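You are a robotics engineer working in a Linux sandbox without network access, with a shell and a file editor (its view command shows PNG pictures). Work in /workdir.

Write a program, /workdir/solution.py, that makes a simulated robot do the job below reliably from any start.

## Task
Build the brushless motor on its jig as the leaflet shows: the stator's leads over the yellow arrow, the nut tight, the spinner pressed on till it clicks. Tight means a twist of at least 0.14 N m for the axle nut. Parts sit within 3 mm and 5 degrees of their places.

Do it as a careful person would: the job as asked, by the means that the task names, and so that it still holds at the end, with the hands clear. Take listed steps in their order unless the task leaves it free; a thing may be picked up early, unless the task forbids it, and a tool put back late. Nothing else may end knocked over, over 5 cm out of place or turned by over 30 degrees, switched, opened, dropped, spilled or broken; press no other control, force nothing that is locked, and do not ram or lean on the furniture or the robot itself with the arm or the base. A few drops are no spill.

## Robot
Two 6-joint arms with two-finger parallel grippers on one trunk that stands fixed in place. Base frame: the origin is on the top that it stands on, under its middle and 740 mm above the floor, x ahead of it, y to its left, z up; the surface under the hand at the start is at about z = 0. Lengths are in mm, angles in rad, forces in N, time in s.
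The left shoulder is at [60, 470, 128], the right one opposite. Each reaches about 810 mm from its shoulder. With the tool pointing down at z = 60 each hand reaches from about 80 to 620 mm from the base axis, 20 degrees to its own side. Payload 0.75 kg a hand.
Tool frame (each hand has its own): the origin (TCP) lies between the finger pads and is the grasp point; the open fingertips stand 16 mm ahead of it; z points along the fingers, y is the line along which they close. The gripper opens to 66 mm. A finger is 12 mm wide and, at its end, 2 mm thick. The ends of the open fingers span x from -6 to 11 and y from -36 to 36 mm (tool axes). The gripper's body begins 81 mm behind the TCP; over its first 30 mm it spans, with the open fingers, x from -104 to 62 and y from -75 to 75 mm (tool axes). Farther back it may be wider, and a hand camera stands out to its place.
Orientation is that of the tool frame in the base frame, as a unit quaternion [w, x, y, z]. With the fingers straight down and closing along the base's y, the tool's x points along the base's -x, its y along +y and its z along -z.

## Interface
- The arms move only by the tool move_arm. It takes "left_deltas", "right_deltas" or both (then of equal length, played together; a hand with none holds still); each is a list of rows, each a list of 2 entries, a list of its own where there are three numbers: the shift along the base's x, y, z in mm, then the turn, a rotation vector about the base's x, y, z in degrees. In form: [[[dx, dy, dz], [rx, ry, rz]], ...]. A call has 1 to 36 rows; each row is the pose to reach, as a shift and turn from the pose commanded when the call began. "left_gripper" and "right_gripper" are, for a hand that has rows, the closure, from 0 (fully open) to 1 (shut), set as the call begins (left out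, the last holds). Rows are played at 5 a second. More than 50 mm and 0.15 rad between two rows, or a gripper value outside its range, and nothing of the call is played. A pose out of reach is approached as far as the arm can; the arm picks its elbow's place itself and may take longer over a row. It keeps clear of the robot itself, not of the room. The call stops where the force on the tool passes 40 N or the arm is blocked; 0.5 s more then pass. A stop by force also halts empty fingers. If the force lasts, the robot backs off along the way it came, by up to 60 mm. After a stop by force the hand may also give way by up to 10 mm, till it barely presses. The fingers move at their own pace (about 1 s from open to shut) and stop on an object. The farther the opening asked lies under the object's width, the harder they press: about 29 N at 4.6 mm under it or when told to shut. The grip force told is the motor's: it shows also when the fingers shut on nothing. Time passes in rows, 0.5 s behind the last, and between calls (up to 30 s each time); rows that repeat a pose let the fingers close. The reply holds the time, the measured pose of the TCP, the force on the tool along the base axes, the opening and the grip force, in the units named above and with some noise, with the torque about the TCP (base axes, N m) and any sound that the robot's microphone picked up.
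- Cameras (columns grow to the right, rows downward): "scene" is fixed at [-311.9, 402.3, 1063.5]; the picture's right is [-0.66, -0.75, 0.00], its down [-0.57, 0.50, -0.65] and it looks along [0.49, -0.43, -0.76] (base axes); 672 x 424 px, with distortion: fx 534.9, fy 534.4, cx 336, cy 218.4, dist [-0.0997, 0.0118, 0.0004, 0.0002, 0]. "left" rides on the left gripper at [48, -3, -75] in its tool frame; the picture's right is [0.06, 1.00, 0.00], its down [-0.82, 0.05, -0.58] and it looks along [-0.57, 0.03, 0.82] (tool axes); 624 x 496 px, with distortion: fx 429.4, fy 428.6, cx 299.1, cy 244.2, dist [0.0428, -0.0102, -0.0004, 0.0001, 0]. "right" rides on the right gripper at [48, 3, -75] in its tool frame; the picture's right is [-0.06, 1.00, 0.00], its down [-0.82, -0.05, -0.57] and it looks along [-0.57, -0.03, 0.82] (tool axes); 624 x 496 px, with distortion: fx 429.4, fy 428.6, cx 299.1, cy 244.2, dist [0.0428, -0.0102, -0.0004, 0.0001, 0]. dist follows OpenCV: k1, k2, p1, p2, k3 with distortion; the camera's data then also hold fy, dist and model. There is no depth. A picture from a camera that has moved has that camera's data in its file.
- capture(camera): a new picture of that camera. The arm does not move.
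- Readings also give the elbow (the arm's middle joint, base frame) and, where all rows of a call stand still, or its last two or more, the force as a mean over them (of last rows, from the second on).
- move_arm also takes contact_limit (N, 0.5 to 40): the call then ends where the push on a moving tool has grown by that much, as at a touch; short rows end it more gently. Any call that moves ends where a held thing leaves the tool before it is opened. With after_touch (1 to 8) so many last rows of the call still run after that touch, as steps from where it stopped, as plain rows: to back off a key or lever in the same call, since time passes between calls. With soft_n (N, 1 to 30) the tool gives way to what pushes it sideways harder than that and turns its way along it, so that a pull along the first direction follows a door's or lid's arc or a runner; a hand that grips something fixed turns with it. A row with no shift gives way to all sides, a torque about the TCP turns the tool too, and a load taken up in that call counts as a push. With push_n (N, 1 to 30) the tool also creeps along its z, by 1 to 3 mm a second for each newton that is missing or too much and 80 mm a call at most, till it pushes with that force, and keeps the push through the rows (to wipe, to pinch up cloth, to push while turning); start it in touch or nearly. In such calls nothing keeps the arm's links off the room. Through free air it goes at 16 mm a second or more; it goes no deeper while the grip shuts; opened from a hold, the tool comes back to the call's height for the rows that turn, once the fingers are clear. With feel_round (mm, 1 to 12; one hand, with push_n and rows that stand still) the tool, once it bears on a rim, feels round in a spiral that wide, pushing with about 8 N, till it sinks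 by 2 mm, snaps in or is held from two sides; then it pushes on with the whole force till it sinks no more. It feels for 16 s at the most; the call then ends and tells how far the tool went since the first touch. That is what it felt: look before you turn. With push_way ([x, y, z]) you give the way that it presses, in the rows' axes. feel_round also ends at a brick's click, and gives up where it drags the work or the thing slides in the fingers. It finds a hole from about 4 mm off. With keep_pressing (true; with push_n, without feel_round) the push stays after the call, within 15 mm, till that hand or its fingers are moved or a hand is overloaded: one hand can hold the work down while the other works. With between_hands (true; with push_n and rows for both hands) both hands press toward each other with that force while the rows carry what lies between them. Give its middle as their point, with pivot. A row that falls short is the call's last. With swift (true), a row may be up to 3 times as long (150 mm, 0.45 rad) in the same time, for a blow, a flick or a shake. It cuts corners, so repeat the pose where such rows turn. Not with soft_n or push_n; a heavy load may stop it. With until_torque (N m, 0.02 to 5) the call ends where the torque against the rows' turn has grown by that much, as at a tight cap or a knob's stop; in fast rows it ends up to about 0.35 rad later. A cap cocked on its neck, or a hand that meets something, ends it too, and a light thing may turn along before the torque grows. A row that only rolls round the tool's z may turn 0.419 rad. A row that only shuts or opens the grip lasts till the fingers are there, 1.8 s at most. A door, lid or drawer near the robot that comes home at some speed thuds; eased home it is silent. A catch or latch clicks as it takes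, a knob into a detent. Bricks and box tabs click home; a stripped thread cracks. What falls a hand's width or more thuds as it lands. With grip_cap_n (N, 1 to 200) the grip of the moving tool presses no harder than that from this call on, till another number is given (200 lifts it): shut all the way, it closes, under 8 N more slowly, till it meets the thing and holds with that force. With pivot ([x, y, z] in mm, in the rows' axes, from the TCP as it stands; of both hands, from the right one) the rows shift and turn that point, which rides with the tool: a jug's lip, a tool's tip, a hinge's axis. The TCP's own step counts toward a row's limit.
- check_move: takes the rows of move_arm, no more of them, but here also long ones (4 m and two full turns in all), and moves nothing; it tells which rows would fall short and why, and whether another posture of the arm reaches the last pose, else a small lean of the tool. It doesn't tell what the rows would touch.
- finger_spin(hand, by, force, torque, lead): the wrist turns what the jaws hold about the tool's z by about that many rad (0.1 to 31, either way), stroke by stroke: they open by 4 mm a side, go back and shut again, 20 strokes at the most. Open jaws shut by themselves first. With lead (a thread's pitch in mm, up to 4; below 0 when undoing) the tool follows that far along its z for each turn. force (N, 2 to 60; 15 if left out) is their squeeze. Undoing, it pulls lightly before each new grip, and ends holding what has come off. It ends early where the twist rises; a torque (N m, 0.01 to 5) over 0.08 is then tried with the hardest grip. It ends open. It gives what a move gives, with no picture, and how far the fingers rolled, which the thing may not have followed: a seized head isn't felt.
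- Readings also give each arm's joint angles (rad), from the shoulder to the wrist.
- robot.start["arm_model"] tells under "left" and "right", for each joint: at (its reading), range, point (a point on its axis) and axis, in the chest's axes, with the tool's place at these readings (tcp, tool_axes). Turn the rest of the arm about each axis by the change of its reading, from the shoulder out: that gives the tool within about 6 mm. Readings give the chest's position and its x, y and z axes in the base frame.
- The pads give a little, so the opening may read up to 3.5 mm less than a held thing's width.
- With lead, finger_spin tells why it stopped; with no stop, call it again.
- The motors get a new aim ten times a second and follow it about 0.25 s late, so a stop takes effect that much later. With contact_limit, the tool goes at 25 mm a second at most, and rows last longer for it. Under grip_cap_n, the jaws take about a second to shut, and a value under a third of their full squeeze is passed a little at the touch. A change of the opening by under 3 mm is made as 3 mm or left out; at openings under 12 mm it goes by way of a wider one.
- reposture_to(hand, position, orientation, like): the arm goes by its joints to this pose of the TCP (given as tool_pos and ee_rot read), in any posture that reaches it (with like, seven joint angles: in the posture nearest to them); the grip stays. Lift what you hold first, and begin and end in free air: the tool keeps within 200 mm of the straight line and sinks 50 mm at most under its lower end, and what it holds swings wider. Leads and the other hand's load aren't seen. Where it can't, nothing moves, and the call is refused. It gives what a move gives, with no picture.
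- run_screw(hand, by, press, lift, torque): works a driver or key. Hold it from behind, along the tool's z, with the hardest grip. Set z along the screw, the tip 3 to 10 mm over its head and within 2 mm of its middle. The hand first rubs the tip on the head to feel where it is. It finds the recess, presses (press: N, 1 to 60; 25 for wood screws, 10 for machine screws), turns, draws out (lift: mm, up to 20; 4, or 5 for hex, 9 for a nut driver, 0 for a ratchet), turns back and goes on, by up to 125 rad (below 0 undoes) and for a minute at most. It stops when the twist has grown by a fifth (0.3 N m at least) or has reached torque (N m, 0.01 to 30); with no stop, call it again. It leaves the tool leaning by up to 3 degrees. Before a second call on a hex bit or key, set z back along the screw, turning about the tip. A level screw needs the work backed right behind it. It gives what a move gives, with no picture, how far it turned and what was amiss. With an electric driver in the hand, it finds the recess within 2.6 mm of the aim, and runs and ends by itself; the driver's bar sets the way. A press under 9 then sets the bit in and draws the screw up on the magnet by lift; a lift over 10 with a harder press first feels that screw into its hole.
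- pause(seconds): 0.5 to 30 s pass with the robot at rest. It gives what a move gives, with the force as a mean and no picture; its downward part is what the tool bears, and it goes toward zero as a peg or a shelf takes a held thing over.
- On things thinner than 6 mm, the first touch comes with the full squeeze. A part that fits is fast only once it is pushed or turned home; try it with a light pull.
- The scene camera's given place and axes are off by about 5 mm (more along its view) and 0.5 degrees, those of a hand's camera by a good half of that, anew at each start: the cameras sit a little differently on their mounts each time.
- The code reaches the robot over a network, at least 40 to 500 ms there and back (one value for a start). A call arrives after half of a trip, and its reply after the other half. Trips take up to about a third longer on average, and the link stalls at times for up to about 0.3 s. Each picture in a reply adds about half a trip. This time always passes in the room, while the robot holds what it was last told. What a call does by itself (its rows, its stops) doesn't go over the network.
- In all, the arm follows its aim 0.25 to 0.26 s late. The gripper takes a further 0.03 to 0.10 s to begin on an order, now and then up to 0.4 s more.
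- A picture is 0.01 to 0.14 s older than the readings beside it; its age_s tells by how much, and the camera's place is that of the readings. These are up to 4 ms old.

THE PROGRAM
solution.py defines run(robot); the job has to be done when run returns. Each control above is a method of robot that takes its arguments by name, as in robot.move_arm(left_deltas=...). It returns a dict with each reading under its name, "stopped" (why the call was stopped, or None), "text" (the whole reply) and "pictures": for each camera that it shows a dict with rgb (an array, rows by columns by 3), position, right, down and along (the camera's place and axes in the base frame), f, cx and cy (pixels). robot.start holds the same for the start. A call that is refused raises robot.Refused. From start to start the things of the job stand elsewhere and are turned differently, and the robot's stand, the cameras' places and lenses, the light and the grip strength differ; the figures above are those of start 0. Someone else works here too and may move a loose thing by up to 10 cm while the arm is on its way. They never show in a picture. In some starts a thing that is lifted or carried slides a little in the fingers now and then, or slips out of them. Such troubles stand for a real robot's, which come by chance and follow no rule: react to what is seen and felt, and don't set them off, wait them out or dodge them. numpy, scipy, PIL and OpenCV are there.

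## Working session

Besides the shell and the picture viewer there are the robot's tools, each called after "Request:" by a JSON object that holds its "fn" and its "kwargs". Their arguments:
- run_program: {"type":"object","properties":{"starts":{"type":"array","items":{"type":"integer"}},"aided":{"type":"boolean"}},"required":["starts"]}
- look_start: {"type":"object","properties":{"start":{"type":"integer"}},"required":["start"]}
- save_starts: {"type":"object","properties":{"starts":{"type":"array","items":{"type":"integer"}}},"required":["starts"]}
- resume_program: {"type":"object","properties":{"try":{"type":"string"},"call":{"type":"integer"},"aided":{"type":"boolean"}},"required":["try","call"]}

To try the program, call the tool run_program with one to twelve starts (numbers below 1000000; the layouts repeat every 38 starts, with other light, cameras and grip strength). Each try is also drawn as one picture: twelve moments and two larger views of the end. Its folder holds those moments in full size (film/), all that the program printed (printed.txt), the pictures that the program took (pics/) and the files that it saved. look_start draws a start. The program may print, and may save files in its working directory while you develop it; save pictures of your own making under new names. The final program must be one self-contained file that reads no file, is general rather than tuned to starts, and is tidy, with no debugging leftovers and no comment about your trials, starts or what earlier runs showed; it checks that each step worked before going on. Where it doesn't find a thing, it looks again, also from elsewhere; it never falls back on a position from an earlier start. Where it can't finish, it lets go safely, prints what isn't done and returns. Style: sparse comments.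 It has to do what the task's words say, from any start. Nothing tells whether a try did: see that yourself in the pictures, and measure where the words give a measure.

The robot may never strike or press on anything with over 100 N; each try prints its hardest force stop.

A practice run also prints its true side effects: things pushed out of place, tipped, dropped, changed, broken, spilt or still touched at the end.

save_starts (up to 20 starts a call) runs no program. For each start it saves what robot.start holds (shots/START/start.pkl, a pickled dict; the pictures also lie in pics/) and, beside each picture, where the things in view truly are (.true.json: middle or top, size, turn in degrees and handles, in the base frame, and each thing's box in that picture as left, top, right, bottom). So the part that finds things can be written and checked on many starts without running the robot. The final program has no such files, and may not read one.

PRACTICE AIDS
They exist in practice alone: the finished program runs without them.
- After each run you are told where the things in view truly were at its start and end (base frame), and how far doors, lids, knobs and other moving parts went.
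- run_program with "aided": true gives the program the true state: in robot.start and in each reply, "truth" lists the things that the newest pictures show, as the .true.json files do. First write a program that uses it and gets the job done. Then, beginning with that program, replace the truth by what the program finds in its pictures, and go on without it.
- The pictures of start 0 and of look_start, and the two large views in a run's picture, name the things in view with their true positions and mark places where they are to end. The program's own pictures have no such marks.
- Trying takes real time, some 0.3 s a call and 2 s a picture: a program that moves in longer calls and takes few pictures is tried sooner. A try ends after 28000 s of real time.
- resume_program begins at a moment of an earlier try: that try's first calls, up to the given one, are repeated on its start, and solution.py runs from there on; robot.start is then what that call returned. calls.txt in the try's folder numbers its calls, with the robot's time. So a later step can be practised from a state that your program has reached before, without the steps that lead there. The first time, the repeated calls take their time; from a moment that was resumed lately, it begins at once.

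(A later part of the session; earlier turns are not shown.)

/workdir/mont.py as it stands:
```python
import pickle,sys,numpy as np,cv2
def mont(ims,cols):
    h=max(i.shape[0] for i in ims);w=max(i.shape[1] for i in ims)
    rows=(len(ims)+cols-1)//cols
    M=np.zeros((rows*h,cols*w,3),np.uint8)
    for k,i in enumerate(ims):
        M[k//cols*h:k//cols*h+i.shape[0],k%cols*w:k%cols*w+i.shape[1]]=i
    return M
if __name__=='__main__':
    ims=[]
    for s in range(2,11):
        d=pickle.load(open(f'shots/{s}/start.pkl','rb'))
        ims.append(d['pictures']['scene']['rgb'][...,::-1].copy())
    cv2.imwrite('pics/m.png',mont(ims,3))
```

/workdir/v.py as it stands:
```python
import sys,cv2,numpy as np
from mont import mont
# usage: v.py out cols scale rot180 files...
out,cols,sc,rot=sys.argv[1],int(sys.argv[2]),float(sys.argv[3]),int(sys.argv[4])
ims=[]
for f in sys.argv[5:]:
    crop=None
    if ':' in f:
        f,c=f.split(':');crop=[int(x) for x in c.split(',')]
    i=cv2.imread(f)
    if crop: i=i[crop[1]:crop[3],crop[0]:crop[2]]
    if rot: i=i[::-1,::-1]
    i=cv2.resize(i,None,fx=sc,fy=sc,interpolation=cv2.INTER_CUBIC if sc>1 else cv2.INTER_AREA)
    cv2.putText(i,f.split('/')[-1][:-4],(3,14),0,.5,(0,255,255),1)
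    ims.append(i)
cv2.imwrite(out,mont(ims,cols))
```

Request:
{"fn": "run_program", "kwargs": {"starts": [0,14], "aided": true}}

```text
start 0: the program ran to its end; ended at 113 s after 118 calls; force stops 0; side effects: none; picture: runs/005_start0/film.png
truly, at the start (base frame, mm): wound stator middle [205.0, 102.0, 9.0], turned 179.0 degrees; ball bearing middle [353.0, 131.0, 23.0], turned -102.0 degrees; ball bearing middle [331.0, 28.0, 23.0], turned -102.0 degrees; brass spacer middle [423.0, 8.0, 24.0], turned -102.0 degrees; rotor bell middle [309.0, -390.0, 33.0], turned -103.0 degrees; axle collar middle [179.0, -348.0, 22.0], turned -65.0 degrees; axle nut middle [215.0, -375.0, 19.0], turned 170.0 degrees; spinner cap middle [476.0, -298.0, 19.0], turned -69.0 degrees; stator parts board middle [395.0, 65.0, 17.0], turned -102.0 degrees; motor jig middle [330.0, -150.0, 43.0], turned -90.0 degrees; rotor parts board middle [248.0, -365.0, 17.0], turned -65.0 degrees; motor leaflet middle [619.0, -150.0, 133.0], turned -90.0 degrees
truly, at the end (base frame, mm): wound stator middle [205.0, 102.0, 9.0], turned 179.0 degrees; ball bearing middle [353.0, 131.0, 23.0], turned -102.0 degrees; ball bearing middle [331.0, 28.0, 23.0], turned -102.0 degrees; brass spacer middle [423.0, 8.0, 24.0], turned -102.0 degrees; rotor bell middle [309.0, -390.0, 33.0], turned -103.0 degrees; axle collar middle [179.0, -348.0, 22.0], turned -65.0 degrees; axle nut middle [215.0, -375.0, 19.0], turned 170.0 degrees; spinner cap middle [476.0, -298.0, 19.0], turned -69.0 degrees; motor jig middle [330.0, -150.0, 43.0], turned -90.0 degrees; motor leaflet middle [619.0, -150.0, 133.0], turned -90.0 degrees; stator parts board middle [395.0, 65.0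, 17.0], turned -102.0 degrees; rotor parts board middle [248.0, -365.0, 17.0], turned -65.0 degrees
5.] err [ 66.2 -11.6 -72.8] [ -2.   36.4 172.1] [2.5, 2.1, -1.7] 66.1 None
right t 95.9 [ 330. -152.  125.] err [ 66.2 -12.6 -72.6] [ -1.9  36.2 172.2] [1.3, 2.2, -1.4] 66.1 None
right t 96.6 [ 330. -151.  125.] err [ 66.3 -13.5 -72.5] [ -1.9  36.2 172.2] [-3.1, -4.2, -3.3] 66.1 None
right t 97.4 [ 330. -150.  125.] err [ 67.  -13.5 -70.7] [ -2.2  36.  172.1] [-4.9, -5.2, -2.2] 66.1 None
right t 98.2 [ 330. -150.  126.] err [ 67.1 -13.1 -70.7] [ -2.3  36.2 172. ] [-4.2, -5.8, -2.4] 66.1 None
right t 99.0 [ 330. -150.  127.] err [ 67.1 -13.1 -71.4] [ -2.3  36.2 172. ] [-2.0, -2.1, -2.4] 66.1 None
right t 99.7 [ 330. -150.  128.] err [ 67.1 -13.7 -72. ] [ -2.   36.3 171.9] [-2.2, -3.8, -2.0] 66.1 None
right t 100.5 [ 330. -150.  129.] err [ 66.8 -13.5 -72.5] [ -2.   36.3 171.9] [-3.9, -5.4, -3.5] 66.1 None
right t 101.3 [ 330. -150.  130.] err [ 67.1 -13.3 -72.9] [ -2.   36.3 171.9] [-3.4, -4.7, -3.8] 66.1 None
right t 102.1 [ 330. -150.  129.] err [ 67.1 -13.2 -71.7] [ -2.   36.3 171.9] [-3.5, -3.9, -2.4] 66.1 None
right t 102.8 [ 330. -150.  128.] err [ 67.2 -13.1 -70.5] [ -2.   36.3 171.9] [-2.0, -4.4, -1.2] 66.1 None
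right t 103.6 [ 330. -150.  127.] err [ 67.2 -13.  -69.4] [ -2.2  36.2 172. ] [-2.0, -3.8, -0.5] 66.1 None
right t 104.4 [ 330. -150.  126.] err [ 67.3 -13.1 -68.3] [ -2.2  36.2 172. ] [-2.2, -3.1, -0.6] 66.1 None
right t 105.3 [ 330. -150.  125.] err [ 67.6 -12.7 -67.4] [ -2.3  36.2 171.9] [-2.3, -1.9, 1.3] 66.1 None
right t 106.0 [ 330. -150.  124.] err [ 68.4 -11.7 -66.9] [ -2.6  35.7 172.2] [3.5, 4.3, 1.3] 66.1 None
right t 106.8 [ 330. -150.  123.] err [ 68.5 -11.5 -66.1] [ -2.6  35.7 172.2] [3.1, 5.2, 1.8] 66.1 None
right t 107.6 [ 330. -150.  122.] err [ 68.8 -11.2 -65.4] [ -2.7  35.4 172.1] [2.2, 2.7, 1.8] 66.1 None
right t 108.4 [ 330. -150.  121.] err [ 68.9 -11.  -64.5] [ -2.8  35.2 172.3] [3.2, 3.1, 2.9] 66.1 None
right t 109.2 [ 330. -150.  120.] err [ 69.1 -10.7 -63.7] [ -2.8  35.2 172.3] [1.3, 0.1, 2.7] 66.1 None
right t 109.9 [ 330. -150.  121.] err [ 68.9 -10.9 -65. ] [ -2.8  35.2 172.2] [3.3, 2.2, 1.2] 66.1 None
right t 110.7 [ 330. -150.  122.] err [ 68.9 -11.  -66.1] [ -2.8  35.2 172.2] [2.1, 3.2, 1.5] 66.1 None
right t 111.5 [ 330. -150.  123.] err [ 68.8 -11.1 -67.2] [ -3.   35.3 172.2] [2.3, 1.8, 0.0] 66.1 None
right t 112.3 [ 330. -150.  124.] err [ 68.7 -11.2 -68.2] [ -3.   35.3 172.2] [1.7, 3.1, 1.0] 66.1 None
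right t 113.0 [ 330. -150.  125.] err [ 68.2 -11.5 -69.2] [ -2.7  35.4 172.1] [-1.9, -3.0, -0.5] 66.1 None

start 14: the program ran to its end; ended at 124 s after 119 calls; force stops 0; side effects: none; picture: runs/005_start14/film.png
truly, at the start (base frame, mm): wound stator middle [120.0, -155.0, 9.0], turned -112.0 degrees; ball bearing middle [157.0, 43.0, 23.0], turned -71.0 degrees; ball bearing middle [192.0, -56.0, 23.0], turned -71.0 degrees; brass spacer middle [282.0, -25.0, 24.0], turned -71.0 degrees; rotor bell middle [361.0, -219.0, 21.0], turned 30.0 degrees; axle collar middle [240.0, -382.0, 22.0], turned -83.0 degrees; axle nut middle [141.0, -240.0, 7.0], turned -27.0 degrees; spinner cap middle [192.0, -480.0, 20.0], turned -158.0 degrees; rotor parts board middle [300.0, -420.0, 17.0], turned -83.0 degrees; motor jig middle [230.0, -200.0, 43.0], turned -90.0 degrees; motor leaflet middle [519.0, -200.0, 133.0], turned -90.0 degrees
truly, at the end (base frame, mm): wound stator middle [120.0, -155.0, 9.0], turned -112.0 degrees; ball bearing middle [157.0, 43.0, 23.0], turned -71.0 degrees; ball bearing middle [192.0, -56.0, 23.0], turned -71.0 degrees; brass spacer middle [282.0, -25.0, 24.0], turned -71.0 degrees; rotor bell middle [361.0, -219.0, 21.0], turned 30.0 degrees; axle collar middle [240.0, -382.0, 22.0], turned -83.0 degrees; axle nut middle [141.0, -240.0, 7.0], turned -27.0 degrees; spinner cap middle [192.0, -480.0, 20.0], turned -158.0 degrees; motor jig middle [230.0, -200.0, 43.0], turned -90.0 degrees; motor leaflet middle [519.0, -200.0, 133.0], turned -90.0 degrees; rotor parts board middle [300.0, -420.0, 17.0], turned -83.0 degrees; stator parts board middle [227.0, 9.0, 17.0], turned -71.0 degrees
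4.5 [ 230. -202.  125.] err [109.7   2.2 -66. ] [  28.1  -15.3 -164.3] [0.2, 0.1, -2.3] 65.9 None
right t 105.4 [ 230. -201.  125.] err [109.7   1.4 -65.8] [  28.1  -15.3 -164.3] [-1.5, -2.6, -2.9] 65.9 None
right t 106.2 [ 230. -200.  125.] err [109.1   1.  -65.4] [  28.1  -15.2 -164.3] [-2.3, -4.0, -3.1] 65.9 None
right t 107.1 [ 230. -200.  126.] err [109.1   1.  -66.2] [  28.1  -15.2 -164.3] [-2.5, -3.8, -2.5] 65.9 None
right t 108.2 [ 230. -200.  127.] err [109.1   0.7 -66.9] [  28.   -15.5 -164.3] [-2.7, -4.3, -2.8] 65.9 None
right t 109.0 [ 230. -200.  128.] err [109.    0.8 -67.4] [  27.9  -15.6 -164.3] [-0.8, -2.6, -4.1] 65.9 None
right t 109.9 [ 230. -200.  129.] err [108.8   0.5 -68. ] [  27.7  -15.7 -164.2] [-1.3, -1.3, -4.6] 65.9 None
right t 110.8 [ 230. -200.  130.] err [109.    0.5 -68.7] [  28.   -15.8 -164.2] [0.0, -1.6, -3.5] 65.9 None
right t 111.7 [ 230. -200.  129.] err [109.1   0.7 -67.4] [  28.   -15.8 -164.3] [0.1, -1.3, -4.2] 65.9 None
right t 112.5 [ 230. -200.  128.] err [109.2   0.9 -66.2] [  28.   -15.8 -164.3] [-0.1, -0.3, -1.7] 65.9 None
right t 113.4 [ 230. -200.  127.] err [109.3   1.  -64.9] [  28.   -15.8 -164.3] [-1.8, -3.1, -0.9] 65.9 None
right t 114.3 [ 230. -200.  126.] err [109.6   1.5 -63.7] [  28.2  -15.5 -164.3] [-1.0, -1.1, -0.9] 65.9 None
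right t 115.2 [ 230. -200.  125.] err [109.6   1.8 -62.8] [  28.1  -15.3 -164.3] [-0.4, -2.1, 0.4] 65.9 None
right t 116.1 [ 230. -200.  124.] err [109.6   2.4 -61.7] [  28.2  -15.1 -164.4] [-0.4, -0.3, -0.4] 65.9 None
right t 116.9 [ 230. -200.  123.] err [110.1   3.3 -60.7] [  28.5  -15.  -164.4] [-0.6, -1.1, 1.1] 65.9 None
right t 117.8 [ 230. -200.  122.] err [110.4   3.7 -59.7] [  28.8  -14.7 -164.5] [-0.2, 0.7, 1.7] 65.9 None
right t 118.7 [ 230. -200.  121.] err [110.8   4.3 -58.5] [  28.9  -14.4 -164.4] [-0.4, 0.8, 2.5] 65.9 None
right t 119.6 [ 230. -200.  120.] err [111.1   4.7 -57.6] [  29.   -14.2 -164.5] [-0.7, -0.7, 1.7] 65.9 None
right t 120.5 [ 230. -200.  121.] err [111.    4.6 -58.8] [  29.   -14.2 -164.5] [0.2, 0.3, 1.9] 65.9 None
right t 121.3 [ 230. -200.  122.] err [111.    4.5 -59.9] [  29.   -14.2 -164.5] [1.1, 0.0, 0.3] 65.9 None
right t 122.2 [ 230. -200.  123.] err [110.9   4.4 -61. ] [  29.   -14.2 -164.5] [0.1, 1.1, 0.8] 65.9 None
right t 123.1 [ 230. -200.  124.] err [110.4   3.6 -62.1] [  28.8  -14.7 -164.3] [-0.8, -1.5, -1.5] 65.9 None
right t 124.0 [ 230. -200.  125.] err [110.3   3.4 -63. ] [  28.8  -14.7 -164.3] [-1.7, -1.7, -1.3] 65.9 None
```

```bash
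cd /workdir; ls runs runs/*; head -64 runs/*_start14/printed.txt | cut -c1-130
```

```text
runs:
002_start1
004_start0
005_start0
005_start14

runs/002_start1:
pics

runs/004_start0:
calls.txt
film
film.png
pics
printed.txt
solution.py

runs/005_start0:
calls.txt
film
film.png
log.pkl
pics
printed.txt
solution.py

runs/005_start14:
calls.txt
film
film.png
log.pkl
pics
printed.txt
solution.py
left t 2.0 [300. 400. 260.] err [ 4.7 -0.7 -0.2] [ 0.3  0.1 -0.1] [6.6, -1.3, 2.5] 65.9 None
right t 4.7 [ 230. -200.  230.] err [-2.8 -2.5 -2.7] [-0.7  0.1  0. ] [-2.3, -4.7, -2.3] 65.9 None
right t 68.1 [ 230. -200.  155.] err [111.4   5.4 -66.6] [  28.2  -15.5 -164.3] [5.3, 8.0, -0.5] 65.9 None
right t 69.3 [ 230. -200.  125.] err [111.1   5.3 -58.1] [  29.1  -14.1 -164.3] [-0.3, 0.8, 3.6] 65.9 None
right t 70.2 [ 231. -200.  125.] err [110.3   5.1 -58.9] [  29.1  -14.1 -164.5] [-1.7, -0.3, 4.1] 65.9 None
right t 71.3 [ 232. -200.  125.] err [109.4   4.6 -60.3] [  28.9  -14.4 -164.4] [-2.4, -2.4, 1.9] 65.9 None
right t 72.2 [ 233. -200.  125.] err [109.3   3.7 -60.8] [  28.9  -14.4 -164.4] [-2.4, -2.4, 2.6] 65.9 None
right t 73.1 [ 234. -200.  125.] err [108.9   3.  -61.3] [  28.6  -14.7 -164.3] [-4.3, -5.0, 1.0] 65.9 None
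right t 74.2 [ 235. -200.  125.] err [108.    3.1 -61.3] [  28.6  -14.7 -164.3] [-3.6, -4.7, 1.6] 65.9 None
right t 75.1 [ 234. -200.  125.] err [109.1   3.2 -61.2] [  28.7  -14.6 -164.3] [-3.9, -4.5, 0.9] 65.9 None
right t 76.3 [ 233. -200.  125.] err [110.2   3.3 -61.2] [  28.7  -14.6 -164.3] [-1.9, -3.7, 2.2] 65.9 None
right t 77.2 [ 232. -200.  125.] err [111.2   3.3 -61.2] [  28.7  -14.6 -164.3] [-1.8, -1.3, 0.5] 65.9 None
right t 78.0 [ 231. -200.  125.] err [112.    3.6 -61.2] [  28.7  -14.6 -164.3] [0.3, 0.9, 1.5] 65.9 None
right t 79.2 [ 230. -200.  125.] err [111.6   5.1 -61.3] [  28.7  -14.5 -164.4] [0.6, 1.7, 1.9] 65.9 None
right t 80.1 [ 229. -200.  125.] err [112.5   5.1 -61.4] [  28.7  -14.5 -164.4] [2.1, 2.3, 0.4] 65.9 None
right t 80.9 [ 228. -200.  125.] err [112.2   5.5 -61.8] [  28.9  -14.4 -164.4] [3.3, 4.2, -0.1] 65.9 None
right t 82.1 [ 227. -200.  125.] err [112.4   4.9 -62.8] [  28.7  -14.5 -164.4] [3.5, 4.3, 0.3] 65.9 None
right t 82.9 [ 226. -200.  125.] err [112.    5.6 -62.9] [  28.6  -14.6 -164.4] [4.1, 5.0, -0.3] 65.9 None
right t 83.8 [ 225. -200.  125.] err [112.4   5.3 -63.3] [  28.6  -14.6 -164.4] [4.1, 5.2, -0.7] 65.9 None
right t 85.0 [ 226. -200.  125.] err [111.3   5.2 -63.4] [  28.6  -14.6 -164.4] [1.3, 2.9, -1.2] 65.9 None
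right t 85.9 [ 227. -200.  125.] err [110.2   5.1 -63.4] [  28.5  -14.8 -164.4] [0.7, 0.5, -1.2] 65.9 None
right t 86.8 [ 228. -200.  125.] err [109.9   4.2 -63.5] [  28.5  -14.8 -164.4] [-0.4, 0.4, -1.4] 65.9 None
right t 87.9 [ 229. -200.  125.] err [109.2   4.  -63.4] [  28.5  -14.9 -164.3] [-1.1, 0.4, -0.9] 65.9 None
right t 88.8 [ 230. -200.  125.] err [109.4   2.7 -63.3] [  28.5  -15.  -164.4] [-0.2, 0.9, -1.5] 65.9 None
right t 89.6 [ 230. -199.  125.] err [109.5   1.7 -63.3] [  28.5  -15.  -164.4] [-0.8, -1.7, -1.5] 65.9 None
right t 90.5 [ 230. -198.  125.] err [109.5   0.8 -63.1] [  28.5  -15.  -164.4] [-3.7, -6.8, -0.8] 65.9 None
right t 91.4 [ 230. -197.  125.] err [109.3   0.9 -62.4] [  28.5  -14.9 -164.3] [-3.8, -6.6, -0.6] 65.9 None
right t 92.2 [ 230. -196.  125.] err [ 1.094e+02  1.000e-01 -6.220e+01] [  28.5  -14.9 -164.3] [-3.6, -6.1, -1.1] 65.9 None
right t 93.1 [ 230. -195.  125.] err [110.    0.3 -61.7] [  28.4  -14.8 -164.3] [-4.9, -7.4, -1.1] 65.9 None
right t 94.0 [ 230. -196.  125.] err [110.    1.5 -61.6] [  28.8  -14.8 -164.2] [-2.0, -5.5, 0.0] 65.9 None
right t 94.9 [ 230. -197.  125.] err [110.1   2.6 -61.6] [  28.8  -14.8 -164.2] [-2.3, -4.0, -0.2] 65.9 None
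right t 95.7 [ 230. -198.  125.] err [110.1   3.7 -61.6] [  28.8  -14.8 -164.2] [-0.6, 0.1, 1.4] 65.9 None
right t 96.6 [ 230. -199.  125.] err [110.2   4.6 -61.6] [  28.8  -14.8 -164.2] [0.2, 1.4, 1.8] 65.9 None
right t 97.5 [ 230. -200.  125.] err [110.3   5.4 -61.7] [  28.6  -14.7 -164.4] [0.1, 2.1, 0.9] 65.9 None
right t 98.4 [ 230. -201.  125.] err [111.    6.2 -61.8] [  28.6  -14.7 -164.4] [2.0, 4.1, 1.9] 65.9 None
right t 99.2 [ 230. -202.  125.] err [110.8   6.2 -63.2] [  28.5  -14.8 -164.4] [3.8, 6.3, 0.3] 65.9 None
right t 100.1 [ 230. -203.  125.] err [110.3   5.3 -64.6] [  28.3  -14.9 -164.5] [4.5, 6.6, 1.0] 65.9 None
right t 101.0 [ 230. -204.  125.] err [109.8   5.2 -65.5] [  28.1  -15.3 -164.3] [5.0, 8.3, -1.9] 65.9 None
right t 101.9 [ 230. -205.  125.] err [109.7   5.3 -66.1] [  28.1  -15.3 -164.3] [5.0, 8.2, -2.2] 65.9 None
right t 102.8 [ 230. -204.  125.] err [109.7   4.2 -66.1] [  28.1  -15.3 -164.3] [3.8, 5.4, -2.3] 65.9 None
right t 103.6 [ 230. -203.  125.] err [109.7   3.2 -66. ] [  28.1  -15.3 -164.3] [2.5, 4.2, -0.6] 65.9 None
right t 104.5 [ 230. -202.  125.] err [109.7   2.2 -66. ] [  28.1  -15.3 -164.3] [0.2, 0.1, -2.3] 65.9 None
right t 105.4 [ 230. -201.  125.] err [109.7   1.4 -65.8] [  28.1  -15.3 -164.3] [-1.5, -2.6, -2.9] 65.9 None
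right t 106.2 [ 230. -200.  125.] err [109.1   1.  -65.4] [  28.1  -15.2 -164.3] [-2.3, -4.0, -3.1] 65.9 None
right t 107.1 [ 230. -200.  126.] err [109.1   1.  -66.2] [  28.1  -15.2 -164.3] [-2.5, -3.8, -2.5] 65.9 None
right t 108.2 [ 230. -200.  127.] err [109.1   0.7 -66.9] [  28.   -15.5 -164.3] [-2.7, -4.3, -2.8] 65.9 None
right t 109.0 [ 230. -200.  128.] err [109.    0.8 -67.4] [  27.9  -15.6 -164.3] [-0.8, -2.6, -4.1] 65.9 None
right t 109.9 [ 230. -200.  129.] err [108.8   0.5 -68. ] [  27.7  -15.7 -164.2] [-1.3, -1.3, -4.6] 65.9 None
right t 110.8 [ 230. -200.  130.] err [109.    0.5 -68.7] [  28.   -15.8 -164.2] [0.0, -1.6, -3.5] 65.9 None
right t 111.7 [ 230. -200.  129.] err [109.1   0.7 -67.4] [  28.   -15.8 -164.3] [0.1, -1.3, -4.2] 65.9 None
right t 112.5 [ 230. -200.  128.] err [109.2   0.9 -66.2] [  28.   -15.8 -164.3] [-0.1, -0.3, -1.7] 65.9 None
right t 113.4 [ 230. -200.  127.] err [109.3   1.  -64.9] [  28.   -15.8 -164.3] [-1.8, -3.1, -0.9] 65.9 None
right t 114.3 [ 230. -200.  126.] err [109.6   1.5 -63.7] [  28.2  -15.5 -164.3] [-1.0, -1.1, -0.9] 65.9 None
right t 115.2 [ 230. -200.  125.] err [109.6   1.8 -62.8] [  28.1  -15.3 -164.3] [-0.4, -2.1, 0.4] 65.9 None
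right t 116.1 [ 230. -200.  124.] err [109.6   2.4 -61.7] [  28.2  -15.1 -164.4] [-0.4, -0.3, -0.4] 65.9 None
right t 116.9 [ 230. -200.  123.] err [110.1   3.3 -60.7] [  28.5  -15.  -164.4] [-0.6, -1.1, 1.1] 65.9 None
right t 117.8 [ 230. -200.  122.] err [110.4   3.7 -59.7] [  28.8  -14.7 -164.5] [-0.2, 0.7, 1.7] 65.9 None
right t 118.7 [ 230. -200.  121.] err [110.8   4.3 -58.5] [  28.9  -14.4 -164.4] [-0.4, 0.8, 2.5] 65.9 None
right t 119.6 [ 230. -200.  120.] err [111.1   4.7 -57.6] [  29.   -14.2 -164.5] [-0.7, -0.7, 1.7] 65.9 None
right t 120.5 [ 230. -200.  121.] err [111.    4.6 -58.8] [  29.   -14.2 -164.5] [0.2, 0.3, 1.9] 65.9 None
right t 121.3 [ 230. -200.  122.] err [111.    4.5 -59.9] [  29.   -14.2 -164.5] [1.1, 0.0, 0.3] 65.9 None
right t 122.2 [ 230. -200.  123.] err [110.9   4.4 -61. ] [  29.   -14.2 -164.5] [0.1, 1.1, 0.8] 65.9 None
right t 123.1 [ 230. -200.  124.] err [110.4   3.6 -62.1] [  28.8  -14.7 -164.3] [-0.8, -1.5, -1.5] 65.9 None
right t 124.0 [ 230. -200.  125.] err [110.3   3.4 -63. ] [  28.8  -14.7 -164.3] [-1.7, -1.7, -1.3] 65.9 None
```

```bash
cd /workdir; stat -c '%y %n' runs/005_start*/log.pkl runs/005_start*/solution.py runs/005_start*/film.png solution.py; ls runs/005_start14/pics | grep png | tr '\n' ' '; P=runs/005_start14/pics; python3 v.py pics/m.png 4 0.7 1 $(ls $P/*right.png | sed -n 2,13p)
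```

```text
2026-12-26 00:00:28.630031046 +0000 runs/005_start0/log.pkl
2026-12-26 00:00:29.850031105 +0000 runs/005_start14/log.pkl
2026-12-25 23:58:33.606607348 +0000 runs/005_start0/solution.py
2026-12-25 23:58:32.807086787 +0000 runs/005_start14/solution.py
1970-01-01 00:00:00.000000000 +0000 runs/005_start0/film.png
1970-01-01 00:00:00.000000000 +0000 runs/005_start14/film.png
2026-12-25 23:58:11.094024471 +0000 solution.py
000_left.png 000_right.png 000_scene.png 006_right.png 009_right.png 013_right.png 017_right.png 020_right.png 024_right.png 028_right.png 031_right.png 035_right.png 039_right.png 042_right.png 046_right.png 049_right.png 053_right.png 057_right.png 060_right.png 065_right.png 070_right.png 073_right.png 077_right.png 082_right.png 087_right.png 091_right.png 
```

View /workdir/pics/m.png

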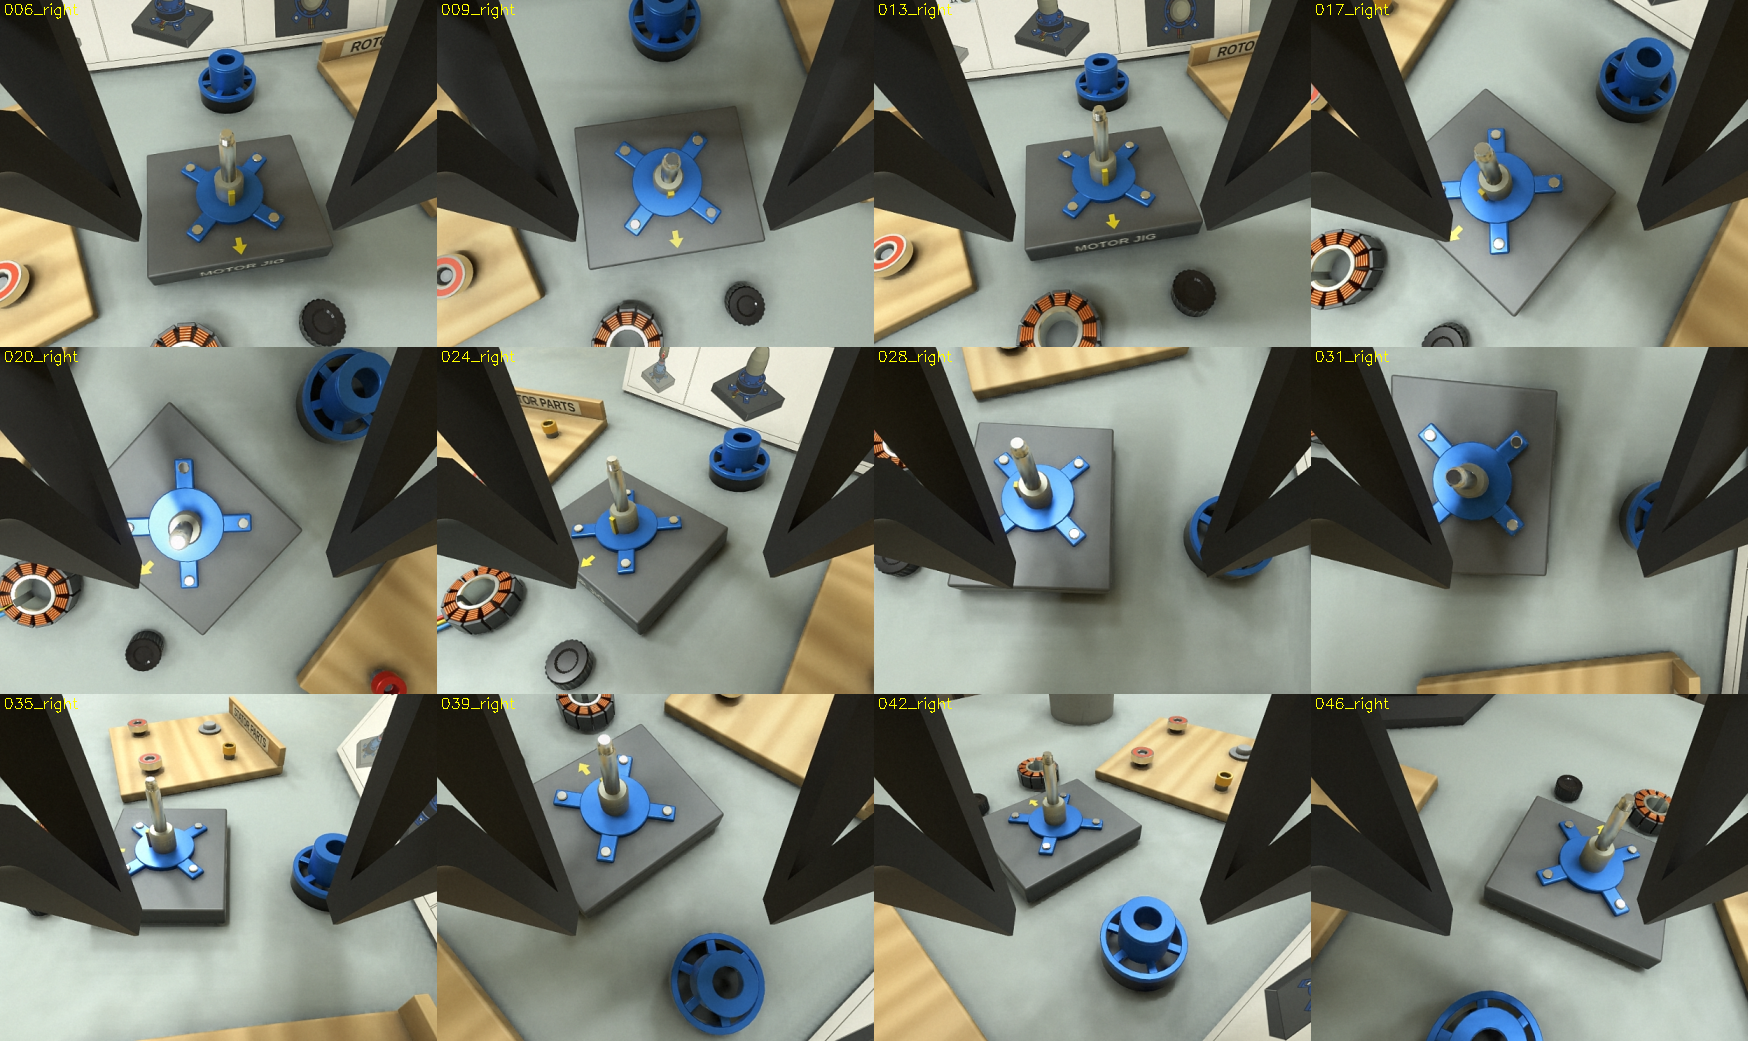

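```bash
cd /workdir; cat > vis.py <<'E'
import numpy as np, cv2
from scipy.spatial.transform import Rotation as Rot
from scipy.ndimage import map_coordinates, gaussian_filter1d
UP=np.array([0,0,1.])
def rot(v): return cv2.Rodrigues(np.asarray(v,float))[0]
def rvec(R): return Rot.from_matrix(R).as_rotvec()
def pose(R=None,t=(0,0,0)):
    T=np.eye(4); T[:3,3]=t
    if R is not None: T[:3,:3]=R
    return T
def inv(T): return pose(T[:3,:3].T,-T[:3,:3].T@T[:3,3])
def app(T,P): return np.asarray(P,float)@T[:3,:3].T+T[:3,3]
def unit(v): return v/np.maximum(np.linalg.norm(v,axis=-1,keepdims=True),1e-9)
class View:
    def __init__(s,pic):
        s.rgb=np.asarray(pic['rgb'],np.float32); s.h,s.w=s.rgb.shape[:2]
        s.f=np.array([pic['f'],pic.get('fy',pic['f'])]); s.c=np.array([pic['cx'],pic['cy']])
        s.dist=np.array(pic.get('dist',np.zeros(5)),float)
        u,_,vt=np.linalg.svd(np.column_stack([pic['right'],pic['down'],pic['along']]))
        s.read=pose(u@vt,pic['position'])
    def proj(s,X):
        z=np.maximum(X[...,2],1e-3); x=np.clip(X[...,0]/z,-1.5,1.5); y=np.clip(X[...,1]/z,-1.5,1.5)
        k1,k2,p1,p2,k3=s.dist; r=x*x+y*y; g=1+r*(k1+r*(k2+r*k3))
        return np.stack([x*g+2*p1*x*y+p2*(r+2*x*x),y*g+p1*(r+2*y*y)+2*p2*x*y],-1)*s.f+s.c
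    def ray(s,uv):
        K=np.array([[s.f[0],0,s.c[0]],[0,s.f[1],s.c[1]],[0,0,1]])
        p=cv2.undistortPoints(np.asarray(uv,float).reshape(-1,1,2),K,s.dist).reshape(-1,2)
        return np.c_[p,np.ones(len(p))]
def sample(img,uv):
    uv=uv.astype(np.float32)
    return cv2.remap(img,uv[...,0],uv[...,1],cv2.INTER_LINEAR,borderMode=cv2.BORDER_REPLICATE)
E
cat > jig0.py <<'E'
from vis import *
import pickle
from scipy.optimize import least_squares
D0=dict(H=16.,rd=24.,zd=20.,za=19.,wa=4.5,la=41.,rs=36.,sr=3.2,zs=20.,bx=50.,by=60.,ax0=-34.,ax1=-40.,ax2=-46.,aw=2.,ah=5.,rb=10.,zb=38.,ra=5.,zt=85.,rt=4.)
def circ(c,r,z,n,a0=0,a1=2*np.pi):
    a=a0+(a1-a0)*(np.arange(n)+.5)/n; O=np.c_[np.cos(a),np.sin(a),0*a]
    return O*r+[c[0],c[1],z],np.c_[-O[:,1],O[:,0],0*a],O
def seg(a,b,n,O):
    a,b=np.array(a,float),np.array(b,float); k=(np.arange(n)+.5)[:,None]/n
    return a+(b-a)*k,np.tile(unit(b-a),(n,1)),np.tile(np.array(O,float),(n,1))
def model(D,eye):
    out=[]
    def add(name,ch,e,low=None,far=False):
        P,T,O=e; P=P.copy(); f=((eye-P)*O).sum(1)>0
        if low is not None: P[f,2]=low
        out.append((name,ch,P,T,O,~f if far else np.ones(len(P),bool)))
    for k in range(4):
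        a=k*np.pi/2
        add('disc','blue',circ((0,0),D['rd'],D['zd'],12,a-.5,a+.5),D['H'])
        a+=np.pi/4; u=np.array([np.cos(a),np.sin(a),0]); v=np.array([-u[1],u[0],0]); z=UP*D['za']
        for s in(-1,1): add('arm','blue',seg(u*27+s*v*D['wa']+z,u*39+s*v*D['wa']+z,6,s*v),D['H'])
        add('end','blue',seg(u*D['la']-3*v+z,u*D['la']+3*v+z,4,u),D['H'])
        add('screw','nblue',circ(u*D['rs'],D['sr'],D['zs'],10),D['za'])
    H=D['H']
    for s in(-1,1):
        add('bx','dark',seg((s*D['bx'],-54,H),(s*D['bx'],54,H),20,(s,0,0)),far=True)
        add('by','dark',seg((-44,s*D['by'],H),(44,s*D['by'],H),20,(0,s,0)),far=True)
        add('arrow','yellow',seg((D['ax0']-1,s*D['aw'],H),(D['ax1']+1,s*D['aw'],H),3,(0,s,0)))
        a=np.array([D['ax1'],s*D['ah'],H]);b=np.array([D['ax2'],0,H])
        add('arrow','yellow',seg(a+.2*(b-a),a+.8*(b-a),3,(-1,s,0)))
    add('arrow','yellow',seg((D['ax0'],-1,H),(D['ax0'],1,H),2,(1,0,0)))
    return out
def chans(v):
    R,G,B=[v.rgb[...,i] for i in range(3)]
    b=B-(R+G)/2
    return dict(blue=b,nblue=-b,dark=-(R+G+B)/3,yellow=(R+G)/2-B)
def find(v,C,ch,T,P,Tn,O,reach):
    uv=v.proj(app(T,P)); t=unit(v.proj(app(T,P+.1*Tn))-uv); n=np.c_[-t[:,1],t[:,0]]
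    n*=np.sign(((v.proj(app(T,P+.1*O))-uv)*n).sum(1))[:,None]
    s=np.arange(-reach-2,reach+2.01,.5)
    pr=sum(sample(C[ch],uv[:,None]+n[:,None]*s[None,:,None]+k*t[:,None]) for k in(-1,0,1))/3
    g=-gaussian_filter1d(pr,1.6,axis=1,order=1)*2
    k=np.argmax(g[:,4:-4],1)+4; i=np.arange(len(k)); a,b,c=g[i,k-1],g[i,k],g[i,k+1]
    d=s[k]+.5*np.clip(.5*(a-c)/np.minimum(a-2*b+c,-1e-6),-1,1)
    ok=(b>4)&(b>=a)&(b>=c)&(uv>4).all(1)&(uv<[v.w-5,v.h-5]).all(1)
    return uv+n*d[:,None],n,ok,b
def init(v,J):
    W=v.read; g=np.arange(-130,131,1.); X,Y=np.meshgrid(g,g,indexing='ij')
    P=np.stack([X+J[0],Y+J[1],0*X+19],-1)
    b=chans(v)['blue']; m=(b/(v.rgb.mean(2)+20)>.25).astype(np.float32)
    im=sample(m,v.proj(app(inv(W),P)))
    best=(-1,)
    g=np.arange(-50,51,1.); X,Y=np.meshgrid(g,g,indexing='ij')
    for sc in(.85,.92,1,1.08,1.16):
      for a in np.radians(np.arange(-12,13,4)):
        u=(X*np.cos(a+np.pi/4)+Y*np.sin(a+np.pi/4))/sc; w=(-X*np.sin(a+np.pi/4)+Y*np.cos(a+np.pi/4))/sc
        t=((np.hypot(u,w)<24)|((abs(u)<41)&(abs(w)<4.5))|((abs(w)<41)&(abs(u)<4.5)))&(np.hypot(u,w)>10)
        r=cv2.matchTemplate(im,t.astype(np.float32),cv2.TM_CCOEFF_NORMED); k=np.unravel_index(r.argmax(),r.shape)
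        if r[k]>best[0]: best=(r[k],sc,a,np.array(k)-80)
    _,sc,a,d=best
    p=app(inv(W),[J[0]+d[0],J[1]+d[1],19])/sc; R=W[:3,:3].T@rot([0,0,a])
    return pose(R,p-R@[0,0,19])
def step(T,x): return T@pose(rot(x[3:]/100),x[:3])
def track(v,T,D,reaches=(10,7,5,3,2,2)):
    C=chans(v)
    for re in reaches:
        eye=inv(T)[:3,3]; E=[]
        for name,ch,P,Tn,O,use in model(D,eye):
            e,n,ok,b=find(v,C,ch,T,P,Tn,O,min(re,4) if name=='screw' else re); E.append((P,e,n,ok&use))
        P,e,n,ok=[np.concatenate(a) for a in zip(*E)]
        f=lambda x:((v.proj(app(step(T,x),P))-e)*n).sum(1)[ok]
        r=least_squares(f,np.zeros(6),loss='cauchy',f_scale=max(.4,re/5)); T=step(T,r.x)
    return T,(e,n,ok),r.fun
def draw(v,T,D):
    im=cv2.resize(v.rgb[...,::-1].astype(np.uint8),None,fx=3,fy=3,interpolation=cv2.INTER_CUBIC)
    for name,ch,P,Tn,O,use in model(D,inv(T)[:3,3]):
        for p in v.proj(app(T,P[use])): cv2.circle(im,tuple(int(x) for x in (p+.5)*3),1,(0,0,255),-1)
    c=((v.proj(app(T,[0,0,20]))+.5)*3).astype(int)
    im=cv2.copyMakeBorder(im,400,400,400,400,0)
    return im[c[1]+80:c[1]+720,c[0]+80:c[0]+720]
if __name__=='__main__':
    S=[]
    for run,J in(('005_start0',(330,-150)),('005_start14',(230,-200))):
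        st,log=pickle.load(open(f'runs/{run}/log.pkl','rb'))
        for l in [l for l in log if l[0]=='cap'][:11]:
            pic=l[4]['pictures']['right']; v=View(pic); S.append([v,init(v,J),J,l])
    D=dict(D0); keys=[k for k in D if k not in('H','by','rb','zb','ra','zt','rt')]
    for it in range(3):
        ob=[]
        for s in S:
            s[1],o,r=track(s[0],s[1],D) ; ob.append(o)
        def f(x):
            d=dict(D);d.update(zip(keys,x[:len(keys)]));out=[]
            for k,(s,(e,n,ok)) in enumerate(zip(S,ob)):
                T=step(s[1],x[len(keys)+6*k:][:6]); P=np.concatenate([m[2] for m in model(d,inv(s[1])[:3,3])])
                out.append(((s[0].proj(app(T,P))-e)*n).sum(1)[ok])
            return np.concatenate(out)
        import scipy.sparse as sp
        ns=[o[2].sum() for o in ob]
        Sp=sp.hstack([np.ones((sum(ns),len(keys))),sp.block_diag([np.ones((n,6)) for n in ns])])
        r=least_squares(f,np.r_[[D[k] for k in keys],np.zeros(6*len(S))],loss='cauchy',f_scale=.4,jac_sparsity=Sp,max_nfev=15)
        D.update(zip(keys,r.x)); 
        for k,s in enumerate(S): s[1]=step(s[1],r.x[len(keys)+6*k:][:6])
        print({k:round(float(D[k]),2) for k in keys},np.median(abs(r.fun)))
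    for s in S:
        W=pose(None,[*s[2],0])@inv(s[1]); v=s[0]
        print(np.round(W[:3,3]-v.read[:3,3],1),np.round(np.degrees(rvec(W[:3,:3]@v.read[:3,:3].T)),2),s[3][5]['right_joint angles'])
    pickle.dump((D,[(s[1],s[2],s[3][5]['right_joint angles'],s[0].read) for s in S]),open('jigfit.pkl','wb'))
    from mont import mont
    cv2.imwrite('pics/m.png',mont([draw(s[0],s[1],D) for s in S[::4]],3))
E
time python3 jig0.py
```

```text
{'rd': 23.95, 'zd': 20.33, 'za': 19.78, 'wa': 5.05, 'la': 41.78, 'rs': 36.46, 'sr': 3.45, 'zs': 20.33, 'bx': 50.03, 'ax0': -33.89, 'ax1': -39.82, 'ax2': -45.83, 'aw': 1.92, 'ah': 4.78} 0.30615046293166037
{'rd': 23.94, 'zd': 20.46, 'za': 19.92, 'wa': 5.38, 'la': 41.89, 'rs': 36.53, 'sr': 3.43, 'zs': 20.66, 'bx': 50.0, 'ax0': -33.84, 'ax1': -39.8, 'ax2': -45.79, 'aw': 1.91, 'ah': 4.76} 0.2906287515323176
{'rd': 23.96, 'zd': 20.56, 'za': 20.01, 'wa': 5.42, 'la': 41.92, 'rs': 36.54, 'sr': 3.42, 'zs': 20.86, 'bx': 49.99, 'ax0': -33.84, 'ax1': -39.8, 'ax2': -45.79, 'aw': 1.92, 'ah': 4.76} 0.25614447468161294
[-7.5 -1.2 -3. ] [ 0.87 -0.96 -0.68] [0.99, 0.141, 0.0, 1.752, -0.005, 1.253, 0.991]
[-7.1 -2.  -2. ] [ 0.54 -1.42 -0.74] [0.768, 0.393, 0.0, 1.408, 0.288, 1.651, 0.745]
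[-12.1  -0.9  -6.7] [ 1.08 -1.18 -0.21] [1.339, -0.012, 0.0, 1.977, -0.424, 1.121, 1.518]
[-5.3 -6.7 -4.4] [ 1.58 -1.39 -0.82] [0.857, 0.094, 0.0, 1.787, 0.005, 1.306, -0.012]
[-3.  -5.6 -2.5] [ 1.31 -1.19 -0.48] [0.86, 0.511, 0.0, 1.223, 0.002, 1.89, -0.009]
[-8.5 -8.6 -7.7] [ 2.09 -1.26 -1.27] [0.857, -0.377, 0.0, 2.337, 0.016, 0.794, -0.023]
[ 1.8 -5.9 -3.5] [ 1.5  -0.68 -0.73] [0.763, 0.157, 0.0, 1.709, -0.026, 1.311, -0.972]
[ 1.4 -4.3 -1.9] [ 1.55 -0.76 -0.12] [0.977, 0.428, 0.0, 1.358, -0.321, 1.717, -0.756]
[ 0.5 -9.5 -6. ] [ 1.16 -0.9  -1.47] [0.379, -0.017, 0.0, 1.983, 0.422, 1.143, -1.538]
[ 5.8 -1.1 -1.7] [ 1.19 -0.29 -0.61] [0.745, 0.283, 0.0, 1.527, -0.037, 1.332, -1.861]
[ 8.3 -4.4 -5.2] [ 1.14 -0.24 -1.09] [0.452, 0.52, 0.0, 1.208, 0.319, 1.649, -2.18]
[-10.6   9.6   2.2] [ 1.97 -0.42 -5.58] [1.183, -0.15, 0.0, 2.091, -0.007, 1.199, 1.187]
[-7.1  9.1  2.6] [-0.31 -1.21 -5.5 ] [0.862, 0.065, 0.0, 1.878, 0.318, 1.489, 0.792]
[-12.    9.8   2. ] [ 2.19  0.03 -5.41] [1.333, -0.185, 0.0, 2.149, -0.11, 1.15, 1.374]
[-13.2   1.2  -0.3] [ 2.15 -2.01 -5.45] [0.911, 0.044, 0.0, 1.929, 0.019, 1.501, 0.038]
[-6.8  4.6 -0. ] [ 0.07 -2.02 -4.23] [0.906, 0.436, 0.0, 1.492, 0.028, 1.979, 0.033]
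[-15.2   0.3  -1.3] [ 3.57 -0.17 -5.67] [0.944, -0.471, 0.0, 2.398, 0.003, 1.114, 0.075]
[-11.4  -7.6  -2.5] [ 4.04 -1.32 -4.94] [0.923, 0.031, 0.0, 1.939, -0.232, 1.41, -0.759]
[-10.8  -5.7  -1.4] [ 4.03 -2.36 -3.56] [1.117, 0.344, 0.0, 1.646, -0.424, 1.801, -0.581]
[-7.5 -8.4 -7.3] [ 3.81 -0.1  -5.07] [0.504, -0.232, 0.0, 2.203, 0.108, 1.15, -1.279]
[ -4.1 -10.3   0.1] [ 4.38  0.3  -4.82] [0.929, 0.019, 0.0, 1.958, -0.356, 1.161, -1.546]
[  0.1 -12.7  -0.4] [ 2.45  0.21 -5.7 ] [0.527, 0.154, 0.0, 1.747, 0.091, 1.304, -2.119]
real	0m24.696s
user	0m24.369s
sys	0m0.408s
```

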